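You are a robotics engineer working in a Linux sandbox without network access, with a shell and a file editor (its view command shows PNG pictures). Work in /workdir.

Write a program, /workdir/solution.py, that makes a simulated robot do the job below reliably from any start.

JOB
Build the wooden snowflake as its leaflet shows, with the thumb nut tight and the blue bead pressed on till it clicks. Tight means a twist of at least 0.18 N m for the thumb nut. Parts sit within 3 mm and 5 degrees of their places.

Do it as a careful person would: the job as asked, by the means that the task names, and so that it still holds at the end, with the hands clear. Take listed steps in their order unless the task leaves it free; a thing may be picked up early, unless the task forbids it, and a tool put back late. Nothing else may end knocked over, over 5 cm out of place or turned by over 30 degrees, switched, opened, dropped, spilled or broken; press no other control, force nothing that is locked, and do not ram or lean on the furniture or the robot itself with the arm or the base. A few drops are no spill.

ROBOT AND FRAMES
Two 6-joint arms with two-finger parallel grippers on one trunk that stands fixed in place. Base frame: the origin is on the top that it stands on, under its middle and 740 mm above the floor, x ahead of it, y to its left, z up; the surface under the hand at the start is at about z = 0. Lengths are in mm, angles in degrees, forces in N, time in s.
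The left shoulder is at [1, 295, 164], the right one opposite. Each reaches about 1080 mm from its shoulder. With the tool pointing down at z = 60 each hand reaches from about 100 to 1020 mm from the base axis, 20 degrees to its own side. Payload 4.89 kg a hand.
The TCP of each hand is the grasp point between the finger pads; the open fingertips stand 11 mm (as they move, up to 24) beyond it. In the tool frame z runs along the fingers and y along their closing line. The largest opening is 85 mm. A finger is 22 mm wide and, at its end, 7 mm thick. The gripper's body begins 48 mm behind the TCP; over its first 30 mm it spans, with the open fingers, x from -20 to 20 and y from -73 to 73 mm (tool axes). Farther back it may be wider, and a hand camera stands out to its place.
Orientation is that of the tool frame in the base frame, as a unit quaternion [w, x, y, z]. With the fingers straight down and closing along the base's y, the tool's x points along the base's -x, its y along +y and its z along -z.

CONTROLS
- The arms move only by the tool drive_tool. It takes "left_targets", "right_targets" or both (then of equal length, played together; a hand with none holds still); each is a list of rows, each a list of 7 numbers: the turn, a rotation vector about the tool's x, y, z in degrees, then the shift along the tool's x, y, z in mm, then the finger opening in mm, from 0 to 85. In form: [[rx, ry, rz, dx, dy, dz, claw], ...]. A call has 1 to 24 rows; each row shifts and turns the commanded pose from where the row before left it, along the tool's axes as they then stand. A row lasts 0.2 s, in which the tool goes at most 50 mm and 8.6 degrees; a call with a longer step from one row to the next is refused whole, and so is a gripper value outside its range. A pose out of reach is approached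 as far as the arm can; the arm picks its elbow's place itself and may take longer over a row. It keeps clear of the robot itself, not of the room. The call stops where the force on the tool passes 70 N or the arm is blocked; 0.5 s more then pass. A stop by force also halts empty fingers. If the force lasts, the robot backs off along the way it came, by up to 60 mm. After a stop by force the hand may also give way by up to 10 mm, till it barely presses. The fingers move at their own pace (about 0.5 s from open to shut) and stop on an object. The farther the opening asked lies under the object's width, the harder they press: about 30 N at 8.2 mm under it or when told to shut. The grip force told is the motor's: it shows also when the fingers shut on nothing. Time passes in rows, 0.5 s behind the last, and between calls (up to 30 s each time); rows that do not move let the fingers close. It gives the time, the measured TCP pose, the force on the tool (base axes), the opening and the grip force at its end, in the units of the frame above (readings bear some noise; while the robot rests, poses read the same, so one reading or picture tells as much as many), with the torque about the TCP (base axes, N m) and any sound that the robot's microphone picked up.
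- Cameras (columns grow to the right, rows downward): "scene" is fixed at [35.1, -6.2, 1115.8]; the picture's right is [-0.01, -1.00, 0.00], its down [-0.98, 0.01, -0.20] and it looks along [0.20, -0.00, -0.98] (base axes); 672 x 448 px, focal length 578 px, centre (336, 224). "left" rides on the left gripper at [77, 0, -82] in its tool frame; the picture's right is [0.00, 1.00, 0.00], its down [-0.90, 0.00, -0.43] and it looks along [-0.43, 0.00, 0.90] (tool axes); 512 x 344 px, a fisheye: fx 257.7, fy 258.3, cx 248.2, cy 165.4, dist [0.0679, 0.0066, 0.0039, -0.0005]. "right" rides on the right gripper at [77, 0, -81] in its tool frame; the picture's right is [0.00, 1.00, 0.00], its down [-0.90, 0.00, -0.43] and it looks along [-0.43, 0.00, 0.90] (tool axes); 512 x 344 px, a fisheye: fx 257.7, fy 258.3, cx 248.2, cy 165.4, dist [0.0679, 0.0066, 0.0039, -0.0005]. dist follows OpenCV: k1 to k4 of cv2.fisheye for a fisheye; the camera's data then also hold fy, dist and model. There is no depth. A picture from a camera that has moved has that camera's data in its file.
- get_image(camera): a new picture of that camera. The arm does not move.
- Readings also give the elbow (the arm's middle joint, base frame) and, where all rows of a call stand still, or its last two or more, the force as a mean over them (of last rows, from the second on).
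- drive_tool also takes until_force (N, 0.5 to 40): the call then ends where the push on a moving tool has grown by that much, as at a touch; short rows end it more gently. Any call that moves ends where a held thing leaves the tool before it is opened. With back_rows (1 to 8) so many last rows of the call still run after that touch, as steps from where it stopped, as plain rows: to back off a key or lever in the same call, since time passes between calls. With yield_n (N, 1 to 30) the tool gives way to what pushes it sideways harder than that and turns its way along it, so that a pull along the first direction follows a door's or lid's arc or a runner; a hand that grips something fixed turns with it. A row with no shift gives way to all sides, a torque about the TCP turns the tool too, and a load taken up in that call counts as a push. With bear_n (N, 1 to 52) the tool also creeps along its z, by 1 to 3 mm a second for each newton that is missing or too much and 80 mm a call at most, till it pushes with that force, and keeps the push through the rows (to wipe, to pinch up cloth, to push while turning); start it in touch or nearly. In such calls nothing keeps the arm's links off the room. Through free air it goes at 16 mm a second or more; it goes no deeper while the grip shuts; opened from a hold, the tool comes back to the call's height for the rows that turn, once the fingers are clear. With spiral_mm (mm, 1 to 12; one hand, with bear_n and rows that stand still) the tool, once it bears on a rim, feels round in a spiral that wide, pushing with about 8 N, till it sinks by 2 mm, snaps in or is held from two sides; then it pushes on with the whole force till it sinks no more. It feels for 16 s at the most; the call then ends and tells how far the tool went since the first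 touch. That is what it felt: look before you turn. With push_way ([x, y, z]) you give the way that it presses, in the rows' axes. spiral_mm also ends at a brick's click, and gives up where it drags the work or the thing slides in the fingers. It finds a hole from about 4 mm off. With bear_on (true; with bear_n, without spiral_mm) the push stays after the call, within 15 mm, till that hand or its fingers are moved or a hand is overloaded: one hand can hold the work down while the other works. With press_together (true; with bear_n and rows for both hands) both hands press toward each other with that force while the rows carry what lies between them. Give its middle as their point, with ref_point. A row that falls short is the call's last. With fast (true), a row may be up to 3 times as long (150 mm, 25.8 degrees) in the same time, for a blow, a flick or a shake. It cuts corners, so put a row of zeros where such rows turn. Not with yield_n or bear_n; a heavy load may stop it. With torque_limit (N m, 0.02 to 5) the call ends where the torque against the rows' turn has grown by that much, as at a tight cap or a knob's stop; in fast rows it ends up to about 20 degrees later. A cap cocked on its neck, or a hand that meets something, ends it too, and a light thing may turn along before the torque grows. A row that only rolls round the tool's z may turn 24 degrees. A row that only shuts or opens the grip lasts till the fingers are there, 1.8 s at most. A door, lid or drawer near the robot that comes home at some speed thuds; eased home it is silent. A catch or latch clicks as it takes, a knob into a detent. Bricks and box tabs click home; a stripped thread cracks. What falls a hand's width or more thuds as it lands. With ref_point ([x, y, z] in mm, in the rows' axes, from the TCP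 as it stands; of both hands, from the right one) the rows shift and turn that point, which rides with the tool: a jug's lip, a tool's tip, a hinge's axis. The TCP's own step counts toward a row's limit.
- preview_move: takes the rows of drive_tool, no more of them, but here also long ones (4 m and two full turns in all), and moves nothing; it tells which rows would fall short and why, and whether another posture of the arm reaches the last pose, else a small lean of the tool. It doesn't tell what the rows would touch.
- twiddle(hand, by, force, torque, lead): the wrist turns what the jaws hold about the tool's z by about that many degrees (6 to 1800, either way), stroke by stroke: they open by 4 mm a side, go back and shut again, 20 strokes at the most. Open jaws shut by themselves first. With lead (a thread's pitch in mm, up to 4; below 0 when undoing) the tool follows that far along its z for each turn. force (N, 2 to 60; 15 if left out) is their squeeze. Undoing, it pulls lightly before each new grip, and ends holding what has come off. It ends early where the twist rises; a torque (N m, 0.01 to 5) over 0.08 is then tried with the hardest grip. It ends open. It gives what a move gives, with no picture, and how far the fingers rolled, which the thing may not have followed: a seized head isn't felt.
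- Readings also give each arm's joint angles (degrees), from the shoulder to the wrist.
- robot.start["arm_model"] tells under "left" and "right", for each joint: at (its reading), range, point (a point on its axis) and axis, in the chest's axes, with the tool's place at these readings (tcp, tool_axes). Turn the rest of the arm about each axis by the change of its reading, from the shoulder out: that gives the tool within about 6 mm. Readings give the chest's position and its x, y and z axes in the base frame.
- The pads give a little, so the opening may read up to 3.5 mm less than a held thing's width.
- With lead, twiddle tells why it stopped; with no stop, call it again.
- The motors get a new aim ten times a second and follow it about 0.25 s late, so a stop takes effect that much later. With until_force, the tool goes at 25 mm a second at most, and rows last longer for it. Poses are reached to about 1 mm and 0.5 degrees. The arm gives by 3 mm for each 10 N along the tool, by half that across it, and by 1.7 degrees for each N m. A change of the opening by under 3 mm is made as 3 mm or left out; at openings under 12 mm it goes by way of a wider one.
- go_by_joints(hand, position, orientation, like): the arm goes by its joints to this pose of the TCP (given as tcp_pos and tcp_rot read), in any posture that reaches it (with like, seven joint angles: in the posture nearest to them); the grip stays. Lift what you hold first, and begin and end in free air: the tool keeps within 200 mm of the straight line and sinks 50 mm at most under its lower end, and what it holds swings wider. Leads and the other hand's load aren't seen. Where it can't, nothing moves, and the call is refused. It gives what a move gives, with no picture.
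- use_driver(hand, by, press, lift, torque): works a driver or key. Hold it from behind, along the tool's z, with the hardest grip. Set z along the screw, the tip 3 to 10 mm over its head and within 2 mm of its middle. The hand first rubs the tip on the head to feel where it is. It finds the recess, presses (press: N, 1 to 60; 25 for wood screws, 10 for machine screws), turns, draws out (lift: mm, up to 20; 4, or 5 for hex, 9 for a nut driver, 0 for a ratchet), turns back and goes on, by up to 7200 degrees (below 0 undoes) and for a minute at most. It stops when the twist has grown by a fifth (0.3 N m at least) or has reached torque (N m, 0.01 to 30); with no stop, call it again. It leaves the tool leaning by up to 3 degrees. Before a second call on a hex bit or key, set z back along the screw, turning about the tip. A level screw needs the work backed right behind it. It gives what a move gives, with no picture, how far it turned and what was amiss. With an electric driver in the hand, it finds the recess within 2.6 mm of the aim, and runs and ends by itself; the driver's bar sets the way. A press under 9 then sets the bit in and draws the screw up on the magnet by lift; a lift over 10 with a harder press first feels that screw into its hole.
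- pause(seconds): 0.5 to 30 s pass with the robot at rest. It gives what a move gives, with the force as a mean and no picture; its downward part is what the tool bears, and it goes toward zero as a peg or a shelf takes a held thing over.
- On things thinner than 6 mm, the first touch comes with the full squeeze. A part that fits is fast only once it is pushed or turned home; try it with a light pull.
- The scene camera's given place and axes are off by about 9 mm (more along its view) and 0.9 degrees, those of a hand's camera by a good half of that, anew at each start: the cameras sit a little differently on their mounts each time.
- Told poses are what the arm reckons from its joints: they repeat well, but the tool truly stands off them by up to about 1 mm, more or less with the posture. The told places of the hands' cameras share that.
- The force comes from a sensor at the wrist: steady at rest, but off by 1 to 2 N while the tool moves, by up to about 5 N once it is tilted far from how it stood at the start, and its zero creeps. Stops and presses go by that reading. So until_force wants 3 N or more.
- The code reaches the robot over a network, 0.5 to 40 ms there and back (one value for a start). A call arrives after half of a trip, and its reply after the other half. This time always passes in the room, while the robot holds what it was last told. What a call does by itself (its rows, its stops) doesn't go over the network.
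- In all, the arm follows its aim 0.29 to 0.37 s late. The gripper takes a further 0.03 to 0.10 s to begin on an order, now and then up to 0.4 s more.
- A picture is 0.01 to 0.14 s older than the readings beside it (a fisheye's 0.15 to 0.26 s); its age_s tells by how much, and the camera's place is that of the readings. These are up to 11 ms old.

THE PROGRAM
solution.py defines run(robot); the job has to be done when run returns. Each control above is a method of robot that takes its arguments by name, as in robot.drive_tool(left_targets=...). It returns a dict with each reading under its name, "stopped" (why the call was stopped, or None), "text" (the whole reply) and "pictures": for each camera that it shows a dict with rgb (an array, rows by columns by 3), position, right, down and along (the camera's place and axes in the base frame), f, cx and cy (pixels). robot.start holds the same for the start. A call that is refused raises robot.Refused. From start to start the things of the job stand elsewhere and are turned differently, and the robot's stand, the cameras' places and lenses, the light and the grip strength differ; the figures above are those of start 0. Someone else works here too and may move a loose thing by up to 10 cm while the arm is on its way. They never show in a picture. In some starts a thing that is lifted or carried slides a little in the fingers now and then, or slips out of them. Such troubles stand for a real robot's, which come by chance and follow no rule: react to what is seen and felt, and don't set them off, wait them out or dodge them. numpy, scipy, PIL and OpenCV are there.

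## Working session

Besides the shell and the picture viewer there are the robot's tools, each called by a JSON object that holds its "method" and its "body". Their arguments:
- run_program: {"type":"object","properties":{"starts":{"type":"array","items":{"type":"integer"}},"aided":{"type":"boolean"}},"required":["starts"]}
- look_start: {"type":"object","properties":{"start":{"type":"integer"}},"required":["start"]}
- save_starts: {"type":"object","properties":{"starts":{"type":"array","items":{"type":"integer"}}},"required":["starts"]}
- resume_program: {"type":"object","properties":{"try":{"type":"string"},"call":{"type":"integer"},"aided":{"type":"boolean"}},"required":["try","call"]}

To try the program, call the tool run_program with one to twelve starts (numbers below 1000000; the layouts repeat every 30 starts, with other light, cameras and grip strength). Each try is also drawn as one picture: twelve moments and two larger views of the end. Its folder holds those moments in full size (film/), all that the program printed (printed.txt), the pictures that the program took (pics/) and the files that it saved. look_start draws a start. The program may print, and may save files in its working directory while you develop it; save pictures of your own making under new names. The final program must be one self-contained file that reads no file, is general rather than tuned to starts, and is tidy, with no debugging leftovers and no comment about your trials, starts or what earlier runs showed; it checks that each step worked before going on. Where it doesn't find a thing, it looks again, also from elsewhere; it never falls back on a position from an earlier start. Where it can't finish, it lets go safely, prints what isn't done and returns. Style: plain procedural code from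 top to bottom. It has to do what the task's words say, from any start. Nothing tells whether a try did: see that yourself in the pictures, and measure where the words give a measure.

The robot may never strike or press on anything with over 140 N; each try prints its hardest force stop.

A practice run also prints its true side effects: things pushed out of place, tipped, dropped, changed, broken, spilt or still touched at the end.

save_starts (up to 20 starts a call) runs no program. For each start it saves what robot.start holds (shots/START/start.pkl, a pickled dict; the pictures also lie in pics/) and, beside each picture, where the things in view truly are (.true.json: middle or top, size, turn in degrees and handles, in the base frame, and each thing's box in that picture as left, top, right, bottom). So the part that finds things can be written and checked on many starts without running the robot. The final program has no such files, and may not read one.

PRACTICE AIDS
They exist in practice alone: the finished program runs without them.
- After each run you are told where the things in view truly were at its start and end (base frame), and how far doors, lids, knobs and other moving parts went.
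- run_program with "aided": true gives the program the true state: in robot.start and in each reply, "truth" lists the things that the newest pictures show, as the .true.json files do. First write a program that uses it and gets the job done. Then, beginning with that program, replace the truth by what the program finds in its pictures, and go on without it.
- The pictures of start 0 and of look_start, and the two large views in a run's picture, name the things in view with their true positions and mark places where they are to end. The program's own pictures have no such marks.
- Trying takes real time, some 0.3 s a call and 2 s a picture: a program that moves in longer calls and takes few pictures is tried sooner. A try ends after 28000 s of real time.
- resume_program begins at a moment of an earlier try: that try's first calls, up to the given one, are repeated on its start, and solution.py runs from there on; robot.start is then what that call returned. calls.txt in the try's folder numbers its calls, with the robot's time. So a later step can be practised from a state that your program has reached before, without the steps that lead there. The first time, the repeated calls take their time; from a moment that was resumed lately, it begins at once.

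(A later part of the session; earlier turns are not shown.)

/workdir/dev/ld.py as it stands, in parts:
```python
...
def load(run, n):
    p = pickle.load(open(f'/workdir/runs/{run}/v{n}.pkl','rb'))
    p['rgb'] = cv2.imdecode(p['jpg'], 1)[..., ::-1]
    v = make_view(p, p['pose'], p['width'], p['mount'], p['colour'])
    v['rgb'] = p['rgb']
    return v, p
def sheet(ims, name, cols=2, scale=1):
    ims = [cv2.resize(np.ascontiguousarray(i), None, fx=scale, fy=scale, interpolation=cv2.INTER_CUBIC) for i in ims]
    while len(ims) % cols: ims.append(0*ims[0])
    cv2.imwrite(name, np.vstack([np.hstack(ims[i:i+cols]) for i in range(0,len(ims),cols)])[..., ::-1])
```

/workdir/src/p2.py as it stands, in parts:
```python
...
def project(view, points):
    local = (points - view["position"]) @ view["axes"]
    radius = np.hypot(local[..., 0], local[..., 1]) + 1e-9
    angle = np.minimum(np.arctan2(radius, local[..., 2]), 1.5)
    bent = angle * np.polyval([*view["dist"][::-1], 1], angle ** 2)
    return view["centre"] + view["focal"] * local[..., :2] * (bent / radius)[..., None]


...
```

```bash
cd /workdir && cat src/p7.py src/p8.py; cat dev/dbg.py dev/r_stray.py dev/sh.py dev/ld.py dev/ed.py; cat mk.sh
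```

```text
def arm_poses():
    """Where the fitted arms lie, by their pockets, from as many views as it takes."""
    poses, hand = {}, nearest_hand(hub_pose())
    for roll in (None, -90, 90, 0):
        view = find_flake(hand, roll)
        for pocket in state["filled"] - set(poses):
            kind = pocket_kind(pocket)
            full, visible, fitting = fit_outline(view, kind, pocket_pose(hub_pose(), pocket, PLAY),
                                                 keep=outside_hub(kind), reaches=(5, 4, 3, 2, 1.5))
            if visible > 0.8 and fitting > 0.8:
                poses[pocket] = full[:3]
        if len(poses) == len(state["filled"]):
            return poses
    raise Setback("an arm is not seen in its pocket")


def head_grips(kind):
    return [grip for grip in grip_choices(kind, False)
            if grip["along"] > 20 and grip["open"] < grip["width"] + 10 and abs(grip["axes"][2, 1]) < 0.1]


def straddle(hand, grip, pose):
    """Sets the open fingers down on both sides of a fitted arm's head."""
    position, axes = grip_pose(grip, pose)
    travel(hand, (position + (CARRY + 5) * UP, axes), grip["open"])
    settle(hand, (position + 16 * UP, axes))
    if not lower_to(hand, position[2], 7):
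        raise Setback("the fingers came down on an arm")


def true_up():
    """Pushes home the fitted arms that have crept outwards; tells whether there were none."""
    poses = arm_poses()
    errors = {pocket: point(pocket_pose(hub_pose(), pocket)) - point(pose) for pocket, pose in poses.items()}
    out = {pocket: -error @ heading(poses[pocket][2]) for pocket, error in errors.items()}
    crept = sorted((pocket for pocket in out if out[pocket] > 1.6), key=out.get)
    for pocket in sorted(crept[-4:]):
        options = []
        for hand, grip in itertools.product(HANDS, head_grips(pocket_kind(pocket))):
            pose = grip_pose(grip, poses[pocket])
            if approach_room(hand, *pose, grip["open"], footprints(things("hub")[0])) > 0:
                options.append((effort(hand, *pose) + grip["cost"], hand, grip))
        if not options:
            raise OutOfReach("an arm that has crept out cannot be reached")
        _, hand, grip = min(options, key=lambda option: option[0])
        straddle(hand, grip, poses[pocket])
        set_fingers(hand, grip["width"] - 4)
        shift(hand, (0.3 - out[pocket]) * heading(poses[pocket][2]))
        set_fingers(hand, grip["open"])
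        shift(hand, 42 * UP)
    return not crept


# ---------------------------------------------------------------- cover, nut and bead

ABOVE_STUD = STUD_TOP + 8
TOP = {"cover": 16, "nut": 12, "bead": 18}
REST = {"cover": 12, "nut": 33.5, "bead": 43}    # how far down the stud each goes by its own weight
TIGHT = 0.29    # N m: well over what is asked, well under where the fingers slip


def stud_poses(hand, grip):
    """The poses over the stud at which this hand can both look and set a round part on, handiest first."""
    poses = point(hub_pose()) + np.arange(0, 360, 10.0)[:, None] * UP
    positions, axes = grip_pose(grip, poses)
    room = np.minimum(clearance(hand, positions + 12 * UP, axes, 85.0),
                      clearance(hand, positions + ABOVE_STUD * UP - 45 * axes[..., 0], axes, grip["open"]))
    cost = effort(hand, positions, axes) + 15 * np.maximum(15 - room, 0)
    return poses[room > 2][np.argsort(cost[room > 2])]


def fetch(kind):
    """Does one thing towards holding this round part ready for the stud; returns the hand once it does."""
    if not clear_site():
        return None
    thing = min(things(kind), key=lambda t: apart(t["pose"], hub_pose()))
    hands = [hand for hand in HANDS if len(stud_poses(hand, grip_choices(kind, True)[0]))]
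    options = best_grips(thing, hands, grip_choices(kind, True))
    if not options:
        if not hands or not move_aside(thing, hands, hub_pose()):
            raise OutOfReach(f"the {kind} cannot be reached")
        return None
    _, hand, grip = options[0]
    take(hand, thing, grip)
    return hand


def hold_over_stud(hand):
    """Checks the held round part and the hub in one picture, and brings the part to just above the stud."""
    kind = state["held"]["kind"]
    yaw = stud_poses(hand, state["held"])[0][2]
    position, axes = carrying_pose([*hub_pose()[:2], yaw], ABOVE_STUD)
    travel(hand, (position - 45 * axes[:, 0], axes))
    view = look(hand)
    pose, height = held_pose()
    if kind == "bead":
        full, fitting = fit_bead(view, pose, height)[0], 1    # the pads' reflections fray its silhouette
    else:
        full, _, fitting = fit_outline(view, "hole", pose, height + TOP[kind], reaches=(6, 4, 2.5, 2))
    if fitting < 0.6 or apart(full, pose) > 2:
        raise Setback(f"the {kind} has shifted in the fingers")
    note_grip(np.r_[full[:2], pose[2]], height)
    shape = project(view, posed(point(OUTLINE[kind]), [*pose, height + FACE[kind], 0, 0]))
    track_hub(view, shape.astype(np.float32))
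    settle(hand, carrying_pose([*hub_pose()[:2], yaw], STUD_TOP + 4), tolerance=0.6)
    if not holding(hand, state["held"]["width"]):
        raise Setback(f"the {kind} slipped out")


def sink(hand, height, force):
    """Lowers the held part to this height, or till it resists; returns the height it got to."""
    lower_to(hand, measured(hand)[0][2] - held_pose()[1] + height, force)
    return held_pose()[1]


def thread_on(kind):
    """Does one thing towards having a round part on the stud; tells whether it is there now.

    Where the part catches on the stud's tip it is tried again a little to each side.
    """
    hand = fetch(kind)
    if not hand:
        return False
    hold_over_stud(hand)
    position, axes = state["aim"][hand]
    state["clicked"] = False
    for offset in (0 * UP, *point(circle(0.9, 5)), *point(circle(1.8, 8))):
        if offset.any():
            shift(hand, (position[2] - state["aim"][hand][0][2]) * UP)
            settle(hand, (position + offset, axes), tolerance=0.6)
        if any(sink(hand, REST[kind] + 0.3, force) < REST[kind] + 1.8 for force in (6, 10)):
            state["loose"][kind] = 0
            let_go()
            return True
    raise Setback(f"the {kind} does not go over the stud")


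def turning_poses(hand, angles, height):
    """The hand upright over the stud, rolled clockwise by these angles from the middle of the wrist's range."""
    return as_poses(hand, np.array([[*hub_pose()[:2], height, 0, 0, 2 * SIDE[hand] * angle] for angle in angles]))


def choose_hold():
    """The hand to turn the nut and its stroke, and the pocket and grip by which the other stops the snowflake."""
    angles, options = np.arange(-150, 151, 15.0), []
    for hand, pocket, grip in itertools.product(HANDS, range(0, 16, 2), head_grips("long")):
        pose = grip_pose(grip, pocket_pose(hub_pose(), pocket, PLAY))
        room = approach_room(other(hand), *pose, grip["open"], footprints(things("hub")[0]))
        if room > 2:
            free = np.minimum(*(clearance(hand, *turning_poses(hand, angles, z), 45.0, pose) for z in (54, 100)))
            for stroke, in ndimage.find_objects(ndimage.label(free > 5)[0]):
                worth = np.ptp(angles[stroke]) + 4 * min(room, 15) + 4 * min(np.median(free[stroke]), 50)
                worth -= grip["cost"] / 4 + state["random"].uniform(0, 60 * state["tries"])
                options.append((worth, hand, angles[stroke][[0, -1]], pocket, grip))
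    options = [option for option in options if np.ptp(option[2]) >= 90]
    if not options:
        raise OutOfReach("the hands cannot both work at the snowflake")
    return max(options, key=lambda option: option[0])[1:]


def wrist_angle(hand):
    return SIDE[hand] * wrist_roll(hand, *state["aim"][hand])


def roll_to(hand, angle, step, **options):
    """Rolls the tool on the spot to this clockwise angle of the wrist."""
    (position, axes), by = state["aim"][hand], angle - wrist_angle(hand)
    angles = np.linspace(0, by, int(abs(by) / step) + 2)[1:]
    return drive(hand, [(position, axes @ turn(a * UP)) for a in angles], **options)


def turn_nut(hand, stroke):
    """One stroke on the nut, from open fingers to open fingers; tells whether the nut is tight.

    The fingers bear down a little, which keeps the hub from riding about and shaking its arms loose.
    """
    width, height = GRIPS["nut"][0][1], 57.5
    roll_to(hand, stroke[0], 20)
    positions, axes = turning_poses(hand, stroke[:1], height)
    settle(hand, (positions[0], axes[0]), tolerance=0.7)
    pause()
    idle = reading(hand, "moment")[2]
    set_fingers(hand, width - SQUEEZE)
    if not holding(hand, width):
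        raise Setback("the fingers missed the nut")
    if not state["snug"]:
        shift(hand, -3 * UP)
        state["snug"] = not roll_to(hand, stroke[1], 10, torque_limit=0.1)
    twist = 0
    while state["snug"] and twist < TIGHT and wrist_angle(hand) < stroke[1]:
        position, axes = state["aim"][hand]
        drive(hand, [(position, axes @ turn(2.5 * UP))] * 4)
        twist = reading(hand, "moment")[2] - idle
        state["slack turns"] = 0 if twist > 0.1 else state["slack turns"] + 1
        state["snug"] = state["slack turns"] % 14 < 13
    shift(hand, (measured(hand)[0][2] - state["aim"][hand][0][2]) * UP, width + 12)
    return twist >= TIGHT


def tighten_nut():
    """Screws the nut down by a few strokes, with the other hand as a stop; tells whether it is tight."""
    if not true_up():
        return False
    hand, stroke, pocket, grip = choose_hold()
    find_flake(other(hand))
    straddle(other(hand), grip, pocket_pose(hub_pose(), pocket, PLAY))
    (high,), (axes,) = turning_poses(hand, stroke[:1], 100)
    follow(hand, (high, axes), 60)
    track_hub(look(hand))
    settle(hand, (point(hub_pose(), 80), axes), GRIPS["nut"][0][1] + 12)
    if not lower_to(hand, 57.5, 7):
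        raise Setback("the fingers came down on the nut")
    tight = any(turn_nut(hand, stroke) for _ in range(int(1300 / np.ptp(stroke))))
    shift(hand, 45 * UP)
    park(hand)
    shift(other(hand), 42 * UP)
    return tight


def press_bead():
    """Presses the bead home with the shut fingers, harder and harder till it clicks."""
    grip = grip_choices("bead", True)[0]
    hands = [hand for hand in (nearest_hand(hub_pose()), *HANDS) if len(stud_poses(hand, grip))]
    if not hands:
        raise OutOfReach("the bead cannot be reached")
    hand = hands[0]
    find_flake(hand)
    axes = grip_pose(grip, stud_poses(hand, grip)[0])[1]
    top = REST["bead"] + TOP["bead"] + fingertip(0)
    travel(hand, (point(hub_pose(), top + 25), axes), 0)
    settle(hand, (point(hub_pose(), top + 6), axes))
    if lower_to(hand, top - 6, 5):
        state["loose"]["bead"] = 1
        raise Setback("the bead is not on the stud")
    for force in (20, 35, 52):
        if not state["clicked"]:
            drive(hand, [state["aim"][hand]] * 8, bear_n=force)
    shift(hand, 35 * UP)
    if not state["clicked"]:
        raise Setback("the bead has not clicked")


# ---------------------------------------------------------------- the job

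def begin(robot):
    start = robot.start
    state.update({"robot": robot, "reply": start, "random": np.random.default_rng(0),
                  "tries": 0, "knocks": 0, "caution": 0, "snags": NOWHERE, "lost": {}, "looks": 0, "rolled": 0 * UP,
                  "things": [], "loose": dict(COUNT), "filled": set(), "held": None, "views": [], "first views": [],
                  "astray": False, "snug": False, "slack turns": 0, "clicked": False})
    for name in ("aim", "width", "mount", "colour", "camera", "parking"):
        state[name] = {}
    for hand in HANDS:
        picture, (position, axes) = start["pictures"][hand], measured(hand)
        state["aim"][hand], state["width"][hand] = (position, axes), 85.0
        state["mount"][hand], state["colour"][hand] = np.zeros(6), mat_colour(picture["rgb"])
        view = make_view(picture, (position, axes), opening(hand), np.zeros(6), state["colour"][hand])
        state["camera"][hand] = (view["position"] - position) @ axes, axes.T @ view["axes"]
        state["first views"].append({**view, "hand": hand})
    survey()


def withdraw():
    """Sets down what is still held and takes both hands clear of the work."""
    if state["held"]:
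        sink(state["held"]["hand"], 0.3, 6)
        let_go()
    recover()
    for hand in HANDS:
        park(hand)


def run(robot):
    begin(robot)
    to_do = ["long arms", "short arms", "cover", "thumb nut", "bead", "last check"]
    try:
        for hand in HANDS:
            attempt(calibrate, hand)
        survey()
        attempt(search, *COUNT)
        state["site"] = choose_site()

        for kind in ARMS:
            for _ in range(COUNT[kind]):
                attempt(fit_arm, kind)
            to_do.remove(f"{kind} arms")
        attempt(true_up)

        attempt(thread_on, "cover")
        to_do.remove("cover")

        attempt(thread_on, "nut")
        attempt(tighten_nut)
        to_do.remove("thumb nut")

        attempt(thread_on, "bead")
        attempt(press_bead)
        to_do.remove("bead")

        attempt(true_up)
        print("The snowflake is built.")
    except (Setback, robot.Refused) as trouble:
        print(f"Stopping, because {trouble}. Not done: {', '.join(to_do)}.")
    try:
        withdraw()
    except (Setback, robot.Refused) as trouble:
        print(f"The hands are not parked, because {trouble}.")


# ======================= development aids
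import sys, pickle, time as _time
np.set_printoptions(legacy='1.25', precision=2, suppress=True, linewidth=200)
_log = open('log.txt', 'w')
def log(*a):
    print(f"[{state['reply']['t']:.0f}]", *a, file=_log, flush=True)
_pics = [0]
def _wrap(name, show):
    f = globals()[name]
    def g(*a, **k):
        r = f(*a, **k); show(r, *a, **k); return r
    g.__name__ = name; globals()[name] = g
_mv = make_view
def make_view(picture, pose, width, mount, colour):
    v = _mv(picture, pose, width, mount, colour); _pics[0] += 1; v['n'] = _pics[0]
    p = {k: x for k, x in picture.items() if k != 'rgb'}
    pickle.dump(dict(p, jpg=cv2.imencode('.png', picture['rgb'][..., ::-1])[1], pose=pose, width=width, mount=mount, colour=colour,
                     things=state['things'], held=state['held'], filled=state['filled']), open(f'v{_pics[0]}.pkl', 'wb'))
    return v
_wrap('observe', lambda r, v: log('obs', v['n'], v['hand'], v['position'].round(), 'seen', ''.join(t['kind'][0] for t in r), 'list', ''.join(sorted(t['kind'][0] for t in state['things']))))
_wrap('calibrate', lambda r, h: log('calib', h, state['mount'][h], hub_pose()))
_wrap('choose_site', lambda r: log('site', r, hub_pose(), state['room']))
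_wrap('take', lambda r, h, t, g: log('took', h, t['kind'], t['pose'], 'cost', g['cost'], 'w', opening(h), reading(h, 'gripper_force'), state['held']['position']))
_wrap('put_down', lambda r, p: log('put', p))
_wrap('plan', lambda r, h, g, w: len(r) > 2 and log('plan', h, len(r), r[:, :3].round().tolist()))
_wrap('track_hub', lambda r, v, *a: log('hub', v['n'], hub_pose()))
_fo = fit_outline
def fit_outline(view, kind, pose, height=None, slack=1e-3, keep=None, reaches=(5, 3, 2, 1.5)):
    r = _fo(view, kind, pose, height, slack, keep, reaches)
    if kind == "hole": keep = np.ones(1)
    if keep is not None and sys._getframe(1).f_code.co_name != "arm_poses":
        d = (point(r[0]) - point(pose)) @ turn(pose[2] * UP)
        log('  fit', view['n'], kind, 'd', d[:2], round(r[0][2] - pose[2], 2), 'z', round(r[0][3] - (height or 12), 2), r[0][4:], 'vis', round(r[1], 2), 'fit', round(r[2], 2), keep.sum())
    return r
_lu = line_up
def line_up(hand, pose):
    t = state['reply']['t']; _lu(hand, pose); now = held_pose()[0]; te = TENON[state['held']['kind']]
    log('  lineup', round(state['reply']['t'] - t, 1), ((point(now) + te * heading(now[2]) - point(pose) - te * heading(pose[2])) @ turn(pose[2] * UP))[:2], round(wrap(now[2] - pose[2]), 2))
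_wrap('seat_arm', lambda r, h, k: log('SEATED', h, k))
_dr = drive
def drive(hand, poses, width=None, **o):
    r = _dr(hand, poses, width, **o)
    x = [l[:200] for l in state['reply']['text'].split('\n') if not l.startswith(('left_', 'right_', 'chest', 't:', 'head pan')) and 'joints allow' not in l]
    if x or not r: log('  drive', hand, measured(hand)[0], reading(hand, 'ft_force'), x)
    return r
_print = print
def print(*a, **k):
    if 'file' not in k: log('!!', *a); _print(f"[{state['reply']['t']:.0f}]", *a)
    else: _print(*a, **k)

import zlib
def dump_state(*a):
    d = {k: v for k, v in state.items() if k not in ('robot', 'reply', 'views', 'first views')}
    open(f"s{state['reply']['t']:07.1f}.pkz", 'wb').write(zlib.compress(pickle.dumps(d)))
_wrap('attempt', dump_state)
def restore(robot, blob):
    import base64
    state.update(pickle.loads(zlib.decompress(base64.b64decode(blob))))
    state.update({'robot': robot, 'reply': robot.start, 'views': [], 'first views': []})
def _show(hand, tag): log('  '+tag, hand, wrist_roll(hand, *measured(hand)).round(1), opening(hand), measured(hand)[0], reading(hand, 'ft_force'), reading(hand, 'moment')[2], reading(other(hand), 'ft_force'))
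_wrap('turn_nut', lambda r, h, s: _show(h, f'stroke {r} {state["snug"]}'))
_wrap('choose_hold', lambda r: log('hold', r[0], r[1], r[2], r[3]['cost']))
_wrap('sink', lambda r, h, z, f: _show(h, f'sink {r:.1f} {held_pose()[0][:2] - hub_pose()[:2]}'))
def _radii(r):
    log('RAD', hub_pose(), ' '.join('%.1f/%.1f' % tuple(((point(r[k]) - point(pocket_pose(hub_pose(), k))) @ turn(r[k][2] * UP))[:2]) for k in sorted(r)))
_wrap('arm_poses', _radii)
_fb = fit_bead
def fit_bead(view, pose, base=0.0):
    r = _fb(view, pose, base)
    if base: log('  bead', view['n'], r[0][:2] - pose[:2], r[1:])
    return r
_dr2 = drive
def drive(hand, poses, width=None, **o):
    r = _dr2(hand, poses, width, **o)
    if state.get('snug') and len(poses) == 4 and reading(hand, 'gripper_force') > 6 and measured(hand)[0][2] > 45: _show(hand, 'step')
    return r
def _truth(tag):
    t = state['reply'].get('truth')
    if t: log(tag, [(x.get('name'), x.get('middle') or x.get('top')) for x in t if 'arm' not in str(x.get('name'))])
_wrap('press_bead', lambda r: _show(nearest_hand(hub_pose()), 'pressed'))
_ls = least_squares
def least_squares(*a, **k):
    r = _ls(*a, **k)
    if 'loss' in k: log('  strays', np.abs(r.x[10:]).max().round(2), np.percentile(np.abs(r.fun), 85).round(2))
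    return r
_wrap('detect_faces', lambda r, vs, k, p: log('FACES', [v['n'] for v in vs], p, sorted({(*(a['pose'] / 4).round() .astype(int) * 4, *(a['tops'] / 2).round().astype(int) * 2) for a in r}, key=lambda a: -a[3] - a[4])[:4]))
_wrap('detect_bars', lambda r, vs, p, t: log('BARS', [v['n'] for v in vs], p, r))
_wrap('pick', lambda r, h, t, g, *a: 'release' in g or a and log('picked', h, t['pose'], {k: g[k] for k in ('along', 'twist', 'lean', 'open')}, g['position'], opening(h)))
_wrap('roll_over', lambda r, a: log('ROLLED', a['pose'], state['rolled']))

def run(robot):
    begin(robot)
    for hand in HANDS:
        attempt(calibrate, hand)
    survey()
    attempt(search, *COUNT)
    state["site"] = choose_site()
    rng = np.random.default_rng(int(abs(hub_pose()[0])))
    def near(kind, k):
        return sorted(things(kind), key=lambda t: apart(t["pose"], [350, 0]))[k]
    def mess_roll(k):
        arm = near("short", k); _, hand, grip = best_grips(arm, HANDS, rolling_grips())[0]
        take(hand, arm, grip); state["held"].update(grip["release"]); put_aside(HANDS, state["site"])
        state["rolled"] = turn(state["things"][-1]["pose"][2] * UP) @ grip["spin"] * (1 if k % 2 else -1)
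        forget(state["things"][-1])
    def mess_drop(kind, onto, k):
        arm = next(t for t in (near(kind, j % len(things(kind))) for j in range(k, k + 8)) if best_grips(t, HANDS, grip_choices(kind, True)))
        _, hand, grip = best_grips(arm, HANDS, grip_choices(kind, True))[0]
        take(hand, arm, grip); under = near(onto, 0)
        for _ in range(50):
            pose = point(under["pose"]) + point(rng.normal(0, 22 if onto != "hub" else 45, 2)) + rng.uniform(0, 360) * UP
            p, a = carrying_pose(pose, 31)
            if clearance(hand, p, a) > 10 and gap(discs(kind, pose), footprint(under)) < -8 and gap(discs(kind, pose), np.array([[*hub_pose()[:2], 28]])) > 0: break
        travel(hand, (p, a)); log("DROP", kind, onto, pose)
        held = state["held"]; let_go(); forget({**held, "pose": pose + point(rng.normal(0, 25, 2))})
    for test in ((mess_drop, "short", "long", 2), (mess_drop, "long", "long", 2), (mess_drop, "short", "hub", 3), (mess_drop, "long", "hub", 3), (mess_drop, "short", "cover", 1), (mess_drop, "long", "cover", 1), (mess_drop, "long", "short", 1), (mess_drop, "short", "short", 1)):
        try:
            log("TEST", test[1:]); attempt(*test); attempt(gather); log("GATHERED")
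        except Setback as e:
            log("FAILED", e); break
exec(open('/workdir/dev/ld.py').read())
run=sys.argv[1]; ns=list(map(int,sys.argv[2:]))
ims=[]
for n in ns:
    im=load(run,n)[0]['rgb'].copy(); cv2.putText(im,str(n),(4,16),0,0.5,(255,0,0),1); ims.append(im)
sheet(ims,'/workdir/pics/a.png',3 if len(ns)>4 else 2,1 if len(ns)>4 else 1.4)
import sys, pickle, numpy as np, cv2
src = ''.join(open(f'/workdir/src/p{i}.py').read() for i in range(1,9) if __import__('os').path.exists(f'/workdir/src/p{i}.py'))
exec(src)
np.set_printoptions(precision=2, suppress=True, linewidth=200)
def load(run, n):
    p = pickle.load(open(f'/workdir/runs/{run}/v{n}.pkl','rb'))
    p['rgb'] = cv2.imdecode(p['jpg'], 1)[..., ::-1]
    v = make_view(p, p['pose'], p['width'], p['mount'], p['colour'])
    v['rgb'] = p['rgb']
    return v, p
def sheet(ims, name, cols=2, scale=1):
    ims = [cv2.resize(np.ascontiguousarray(i), None, fx=scale, fy=scale, interpolation=cv2.INTER_CUBIC) for i in ims]
    while len(ims) % cols: ims.append(0*ims[0])
    cv2.imwrite(name, np.vstack([np.hstack(ims[i:i+cols]) for i in range(0,len(ims),cols)])[..., ::-1])
def sub(path, old, new, count=1):
    s=open(path).read(); assert old in s, (path, old); open(path,'w').write(s.replace(old,new,count))
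p1,p2,p3,p4,p5,p6,p7,p8=[f'/workdir/src/p{i}.py' for i in range(1,9)]
#!/bin/bash
cd /workdir; cat src/p[1-8].py "$@" > solution.py; python -m py_compile solution.py
```

```bash
cd /workdir && for s in 12 15 19; do echo "=== $s"; sed -n '/TEST/,$p' runs/024_start$s/log.txt | grep -v "plan\| fit \| obs " | cut -c1-260 | head -70; done
```

```text
=== 12
[78] TEST ('short', 'long', 2)
[94] took right short [ 482.02 -382.06  358.09] cost 0 w 19.6 29.9 [29.61  0.1  25.8 ]
[100] DROP short long [315.47 127.33  16.07]
[113] FACES [16, 17] [314.91 123.92   0.  ] []
[113] BARS [16, 17] [314.91 123.92   0.  ] []
[143] FACES [20, 21] [315.59 167.88   0.  ] []
[143] BARS [20, 21] [315.59 167.88   0.  ] []
[172] FACES [24, 25] [338.37 150.35   0.  ] []
[172] BARS [24, 25] [338.37 150.35   0.  ] []
[199] FACES [28, 29] [316.86 227.81   0.  ] []
[199] BARS [28, 29] [316.86 227.81   0.  ] []
[232] FACES [32, 33] [479.39 236.03   0.  ] []
[232] BARS [32, 33] [479.39 236.03   0.  ] []
[247] !! gather: not found: short
[272] FACES [38, 39] [323.14 210.52   0.  ] []
[272] BARS [38, 39] [323.14 210.52   0.  ] []
[302] FACES [42, 43] [309.88 179.64   0.  ] []
[302] BARS [42, 43] [309.88 179.64   0.  ] []
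[327] FACES [46, 47] [394.1  119.95   0.  ] []
[327] BARS [46, 47] [394.1  119.95   0.  ] []
[359] FACES [50, 51] [208.82 103.35   0.  ] []
[359] BARS [50, 51] [208.82 103.35   0.  ] []
[395] FACES [54, 55] [265.57 194.56   0.  ] []
[395] BARS [54, 55] [265.57 194.56   0.  ] []
[395] !! gather: not found: short
[420] FACES [57, 58] [368.22  82.01   0.  ] []
[420] BARS [57, 58] [368.22  82.01   0.  ] []
[450] FACES [61, 62] [188.79 128.75   0.  ] []
[450] BARS [61, 62] [188.79 128.75   0.  ] []
[480] FACES [65, 66] [344.34 173.53   0.  ] []
[480] BARS [65, 66] [344.34 173.53   0.  ] []
[505] FACES [69, 70] [348.91 105.76   0.  ] []
[505] BARS [69, 70] [348.91 105.76   0.  ] []
[536] FACES [73, 74] [310.94  65.94   0.  ] []
[536] BARS [73, 74] [310.94  65.94   0.  ] []
[547] !! gather: not found: short
[559] FACES [76, 77] [369.54 124.72   0.  ] []
[559] BARS [76, 77] [369.54 124.72   0.  ] []
[586] FACES [80, 81] [393.4  123.86   0.  ] []
[586] BARS [80, 81] [393.4  123.86   0.  ] []
[618] FACES [84, 85] [392.79 221.9    0.  ] []
[618] BARS [84, 85] [392.79 221.9    0.  ] []
[650] FACES [88, 89] [228.77  78.04   0.  ] []
[650] BARS [88, 89] [228.77  78.04   0.  ] []
[681] FACES [92, 93] [297.5   54.61   0.  ] []
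[681] BARS [92, 93] [297.5   54.61   0.  ] []
[692] !! gather: not found: short
[716] FACES [98, 99] [155.32  33.81   0.  ] []
[716] BARS [98, 99] [155.32  33.81   0.  ] []
[748] FACES [102, 103] [310.84 191.     0.  ] []
[748] BARS [102, 103] [310.84 191.     0.  ] []
[790] FACES [106, 107] [350.5   86.21   0.  ] []
[790] BARS [106, 107] [350.5   86.21   0.  ] []
[816] FACES [110, 111] [271.23 125.69   0.  ] []
[816] BARS [110, 111] [271.23 125.69   0.  ] []
[842] FACES [114, 115] [303.33 166.04   0.  ] []
[842] BARS [114, 115] [303.33 166.04   0.  ] []
[842] !! gather: not found: short
[870] FACES [117, 118] [232.66  98.98   0.  ] []
[870] BARS [117, 118] [232.66  98.98   0.  ] []
[901] FACES [121, 122] [347.89 140.71   0.  ] []
[901] BARS [121, 122] [347.89 140.71   0.  ] []
[938] FACES [125, 126] [236.81  94.81   0.  ] []
[938] BARS [125, 126] [236.81  94.81   0.  ] []
[971] FACES [129, 130] [350.13 167.45   0.  ] []
[971] BARS [129, 130] [350.13 167.45   0.  ] []
[1006] FACES [133, 134] [393.09 176.21   0.  ] []
[1006] BARS [133, 134] [393.09 176.21   0.  ] []
[1019] !! gather: not found: short
[1032] FACES [136, 137] [268.44 175.43   0.  ] []
=== 15
[89] TEST ('short', 'long', 2)
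[119] took right short [490.04 -27.27  21.2 ] cost 0 w 19.6 23.7 [30.34 -0.05 26.1 ]
[123] DROP short long [272.53 144.99 322.54]
[127] GATHERED
[127] TEST ('long', 'long', 2)
[138] took right long [450.07 282.75  24.35] cost 0 w 35.6 23.6 [-5.3  -0.01 25.  ]
[142] DROP long long [249.87 149.17 141.12]
[154] FACES [21, 22] [240.6 161.2   0. ] [(232, 144, 144, 36, 12), (108, 4, 92, 12, 12), (256, 276, 0, 12, 12)]
[165] picked right [233.88 143.92 145.71] {'along': -5.8, 'twist': 180, 'lean': 15, 'open': 49.5} [-9.17  0.   40.18] 36.8
[172] put [145.   130.   214.36]
[172] GATHERED
[172] TEST ('short', 'hub', 3)
[188] took right short [ 481.27 -147.74  180.21] cost 0 w 19.6 23.6 [29.52  0.05 26.2 ]
[194] DROP short hub [327.56 101.51  49.06]
[209] FACES [24, 25] [288.45 104.21   0.  ] [(280, 148, -68, 12, 12), (228, -20, -176, 12, 12)]
[209] BARS [24, 25] [288.45 104.21   0.  ] [array([312.59, 117.6 ,  51.19])]
[233] put [415.   260.   159.06]
[233] ROLLED [312.59 117.6   51.19] [ 0.94 -0.35  0.  ]
[244] FACES [26, 27] [433.58 267.17   0.  ] [(280, 148, -68, 12, 12)]
[244] BARS [26, 27] [433.58 267.17   0.  ] [array([418.54, 265.6 , 152.04])]
[271] put [415.   275.   132.78]
[271] ROLLED [418.54 265.6  152.04] [ 0.68 -0.74  0.  ]
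[274] GATHERED
[274] TEST ('long', 'hub', 3)
[286] took left long [147.38 132.84 214.19] cost 0 w 35.6 28.0 [-5.8 -0.  24.5]
[294] DROP long hub [422.84   4.55 102.36]
[306] FACES [30, 31] [385.6   12.04   0.  ] [(428, 0, 92, 10, 26), (252, 148, -88, 12, 12)]
[316] !! gather: the fingers missed the long part
[338] FACES [34, 35] [393.3  58.9   0. ] [(428, 0, 88, 12, 24), (252, 148, -88, 12, 12)]
[348] picked left [428.65   0.33  89.62] {'along': 46, 'twist': 0, 'lean': 0, 'open': 38.5} [46.   0.  37.6] 26.4
[355] put [ 475.   -150.     36.59]
[355] GATHERED
[355] TEST ('short', 'cover', 1)
[372] took left short [229.59 -20.   182.64] cost 0 w 19.6 23.9 [30.67  0.1  26.2 ]
[378] DROP short cover [ 488.85 -279.    309.45]
[391] FACES [37, 38] [ 495.32 -280.56    0.  ] []
[391] BARS [37, 38] [ 495.32 -280.56    0.  ] [array([ 449.27, -303.81,  150.22])]
[391] !! gather: the fallen short arm cannot be gripped
[408] GATHERED
[408] TEST ('long', 'cover', 1)
[420] took left long [ 473.99 -147.11   32.08] cost 0 w 35.6 23.3 [-5.22 -0.01 24.6 ]
[427] DROP long cover [ 447.89 -266.73  177.42]
[439] FACES [42, 43] [ 454.67 -258.11    0.  ] []
[472] FACES [46, 47] [ 440.45 -235.62    0.  ] []
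[510] FACES [50, 51] [ 525.36 -247.39    0.  ] []
[536] FACES [54, 55] [ 586.14 -227.16    0.  ] []
[565] FACES [58, 59] [ 455.08 -281.71    0.  ] []
[579] !! gather: not found: long
[608] FACES [64, 65] [ 419.61 -273.97    0.  ] []
[631] FACES [68, 69] [ 456.63 -235.54    0.  ] []
[674] FACES [72, 73] [ 577.09 -219.91    0.  ] []
[698] FACES [76, 77] [ 466.35 -210.06    0.  ] []
[732] FACES [80, 81] [ 375.41 -228.25    0.  ] []
[732] !! gather: not found: long
[757] FACES [83, 84] [ 536.76 -279.87    0.  ] []
[784] FACES [87, 88] [ 368.27 -154.99    0.  ] []
[820] FACES [91, 92] [ 399.32 -267.04    0.  ] []
[848] FACES [95, 96] [ 367.3  -183.75    0.  ] []
[883] FACES [99, 100] [ 512.97 -323.49    0.  ] []
[890] !! gather: not found: long
[910] FACES [102, 103] [ 500.87 -322.03    0.  ] []
[943] FACES [106, 107] [ 593.22 -306.47    0.  ] []
[977] FACES [110, 111] [ 574.34 -219.92    0.  ] []
[1007] FACES [114, 115] [ 477.35 -247.72    0.  ] []
[1036] FACES [118, 119] [ 444.74 -255.1     0.  ] []
[1051] !! gather: not found: long
[1080] FACES [124, 125] [ 416.31 -214.8     0.  ] []
[1109] FACES [128, 129] [ 487.64 -204.86    0.  ] []
[1137] FACES [132, 133] [ 395.39 -332.03    0.  ] []
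[1170] FACES [136, 137] [ 430.45 -218.58    0.  ] []
=== 19
[79] TEST ('short', 'long', 2)
[92] took left short [125.89 -95.07 322.51] cost 0 w 19.6 28.9 [30.52  0.03 26.4 ]
[98] DROP short long [285.67   3.58 152.19]
[111] FACES [16, 17] [265.43  40.56   0.  ] []
[111] BARS [16, 17] [265.43  40.56   0.  ] [array([316.57,  20.51, 141.7 ])]
[130] put [350.   135.   177.14]
[130] ROLLED [316.57  20.51 141.7 ] [0. 0. 0.]
[141] FACES [18, 19] [361.84 140.97   0.  ] []
[141] BARS [18, 19] [361.84 140.97   0.  ] [array([350.34, 136.97, 176.57])]
[162] put [340.   155.    86.74]
[162] ROLLED [350.34 136.97 176.57] [-0.05 -1.    0.  ]
[175] FACES [20, 21] [347.66 158.13   0.  ] []
[175] BARS [20, 21] [347.66 158.13   0.  ] [array([344.73, 152.7 ,  88.78])]
[198] put [365.   155.   306.99]
[198] ROLLED [344.73 152.7   88.78] [-0.6  0.8  0. ]
[201] GATHERED
[201] TEST ('long', 'long', 2)
[210]   drive left [221.9 120.4  32.9] [0.1 0.3 1.7] ["stopped in row 11 (left hand): the force on the tool changed by as much as was asked; the commanded pose now lies on the row's line, as far along as the tool got"]
[210] !! mess_drop: the fingers met something beside the long part
[223] took left long [425.06 194.41 333.24] cost 0 w 35.5 35.9 [-6.5  -0.07 24.7 ]
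[228] DROP long long [263.94  -2.2  335.06]
[241] FACES [25, 26] [272.24  23.88   0.  ] [(264, 4, -28, 24, 24), (292, 100, -168, 12, 12)]
[253] picked left [262.51   2.42 -26.07] {'along': -5.8, 'twist': 180, 'lean': 0, 'open': 49.5} [-5.8   0.   37.01] 35.5
[268] put [185.    60.   275.26]
[268] GATHERED
[268] TEST ('short', 'hub', 3)
[283] took right short [ 313.59 -338.39   71.85] cost 0 w 19.6 29.8 [29.28  0.06 26.6 ]
[288] DROP short hub [337.28 -30.89 158.28]
[292] GATHERED
[292] TEST ('long', 'hub', 3)
[310] took right long [184.96  60.84 -85.  ] cost 0 w 35.5 35.9 [-5.34  0.06 25.3 ]
[318] DROP long hub [ 313.26 -126.68  153.38]
[331] FACES [30, 31] [313.22 -79.24   0.  ] []
[358] FACES [34, 35] [345.56 -24.5    0.  ] [(260, 4, 84, 12, 12)]
[386] FACES [38, 39] [ 323.57 -102.16    0.  ] []
[425] FACES [42, 43] [237.38 -83.78   0.  ] [(260, 4, 84, 12, 12)]
[453] FACES [46, 47] [453.01 -67.36   0.  ] []
[469] !! gather: not found: long
[492] FACES [52, 53] [434.81 -50.41   0.  ] [(292, 100, -168, 12, 12)]
[520] FACES [56, 57] [281.24 -85.06   0.  ] [(404, 72, 0, 12, 12)]
[551] FACES [60, 61] [300.73 -77.86   0.  ] [(408, 72, 0, 12, 12), (404, 72, 0, 12, 12)]
[573] FACES [64, 65] [306.33 -95.3    0.  ] []
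[599] FACES [68, 69] [287.45  12.31   0.  ] [(260, 4, 84, 12, 12), (288, 100, -168, 12, 12), (404, 72, 0, 10, 12)]
[599] !! gather: not found: long
[623] FACES [71, 72] [190.33 -19.41   0.  ] [(260, 4, 84, 12, 12)]
[653] FACES [75, 76] [ 336.25 -113.32    0.  ] []
[683] FACES [79, 80] [ 324.46 -100.51    0.  ] [(260, 4, 84, 12, 12)]
[714] FACES [83, 84] [318.87 -58.46   0.  ] []
[742] FACES [87, 88] [ 186.5  -134.91    0.  ] []
[750] !! gather: not found: long
[764] FACES [90, 91] [394.59 -94.95   0.  ] []
[795] FACES [94, 95] [261.12 -54.76   0.  ] [(260, 4, 84, 12, 12), (404, 72, 0, 12, 12)]
[831] FACES [98, 99] [306.97 -29.13   0.  ] [(260, 4, 84, 12, 12), (404, 72, 0, 12, 12)]
[860] FACES [102, 103] [370.42 -44.12   0.  ] [(260, 4, 84, 12, 12), (292, 100, -168, 12, 12)]
[892] FACES [106, 107] [341.91 -51.89   0.  ] []
[908] !! gather: not found: long
[930] FACES [112, 113] [345.1  -94.99   0.  ] [(260, 4, 84, 12, 12)]
[959] FACES [116, 117] [333.34 -41.4    0.  ] [(404, 72, 0, 12, 12)]
[987] FACES [120, 121] [391.25 -88.77   0.  ] [(260, 4, 84, 12, 12)]
[1017] FACES [124, 125] [ 231.51 -104.5     0.  ] []
[1053] FACES [128, 129] [401.27 -54.34   0.  ] []
[1053] !! gather: not found: long
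[1077] FACES [131, 132] [190.33  19.84   0.  ] [(260, 4, 84, 12, 12)]
[1109] FACES [135, 136] [373.19 -83.01   0.  ] [(260, 4, 84, 12, 12)]
[1140] FACES [139, 140] [ 295.98 -115.02    0.  ] [(260, 4, 84, 12, 12)]
[1180] FACES [143, 144] [ 322.34 -150.98    0.  ] [(260, 4, 84, 12, 12)]
[1204] FACES [147, 148] [327.31 -92.22   0.  ] [(260, 4, 84, 12, 12)]
[1213] !! gather: not found: long
[1226] FACES [150, 151] [ 292.78 -116.81    0.  ] []
[1256] FACES [154, 155] [ 420.84 -191.91    0.  ] []
```

```bash
cd /workdir && cat > dev/sh2.py <<'E'
exec(open('/workdir/dev/ld.py').read())
# usage: run:n:x:y ...
ims=[]
for a in sys.argv[1:]:
    run,n,x,y=a.split(':'); v,p=load(run,int(n))
    c=project(v,np.array([float(x),float(y),12.])).round().astype(int)
    im=cv2.copyMakeBorder(v['rgb'].copy(),120,120,120,120,0)
    im=im[c[1]+30:c[1]+210,c[0]+20:c[0]+220].copy(); im=cv2.resize(im,(200,180))
    im=cv2.resize(im,None,fx=2.5,fy=2.5,interpolation=cv2.INTER_CUBIC)
    cv2.putText(im,a,(4,16),0,0.5,(255,0,0),1); ims.append(im)
sheet(ims,'/workdir/pics/a.png',3 if len(ims)>4 else 2,1)
E
python dev/sh2.py 024_start12:16:314:130 024_start15:42:448:-267 024_start19:30:302:-130 024_start12:17:314:130 024_start15:43:448:-267 024_start19:31:302:-130
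```

```text
(no output)
```

View /workdir/pics/a.png

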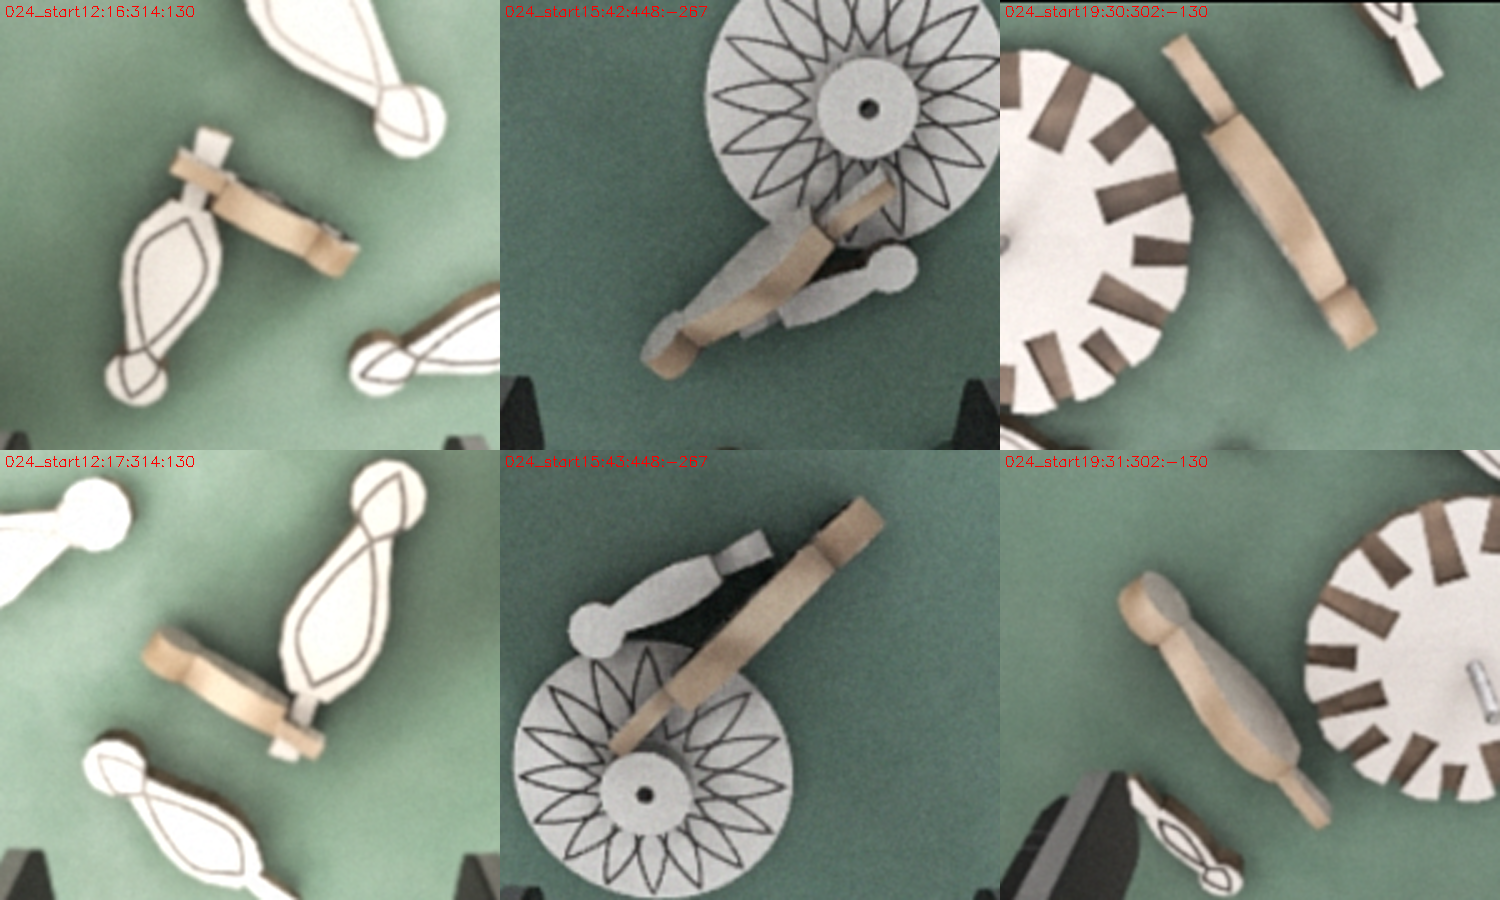

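```bash
cd /workdir && ./mk.sh dev/dbg.py && cp -r src src_025 && cat dev/slips.py | head -30
```

```text
import re,glob,sys,collections
tot=collections.Counter(); sl=collections.Counter()
for f in sorted(sum([glob.glob(f'/workdir/runs/{p}_*/log.txt') for p in sys.argv[1:]],[])):
    L=open(f).read().split('\n'); n=0; out=[]; kind=None
    for i,l in enumerate(L):
        m=re.match(r'\[(\d+)\] took (\w+) (\w+)',l)
        if m: n+=1; kind=m[3]; tot[kind]+=1
        if 'held thing left' in l: out.append(f"{l.split(']')[0][1:]}s#{n}{kind}")
    print(f.split('/')[-2],n,out)
print(tot)
```

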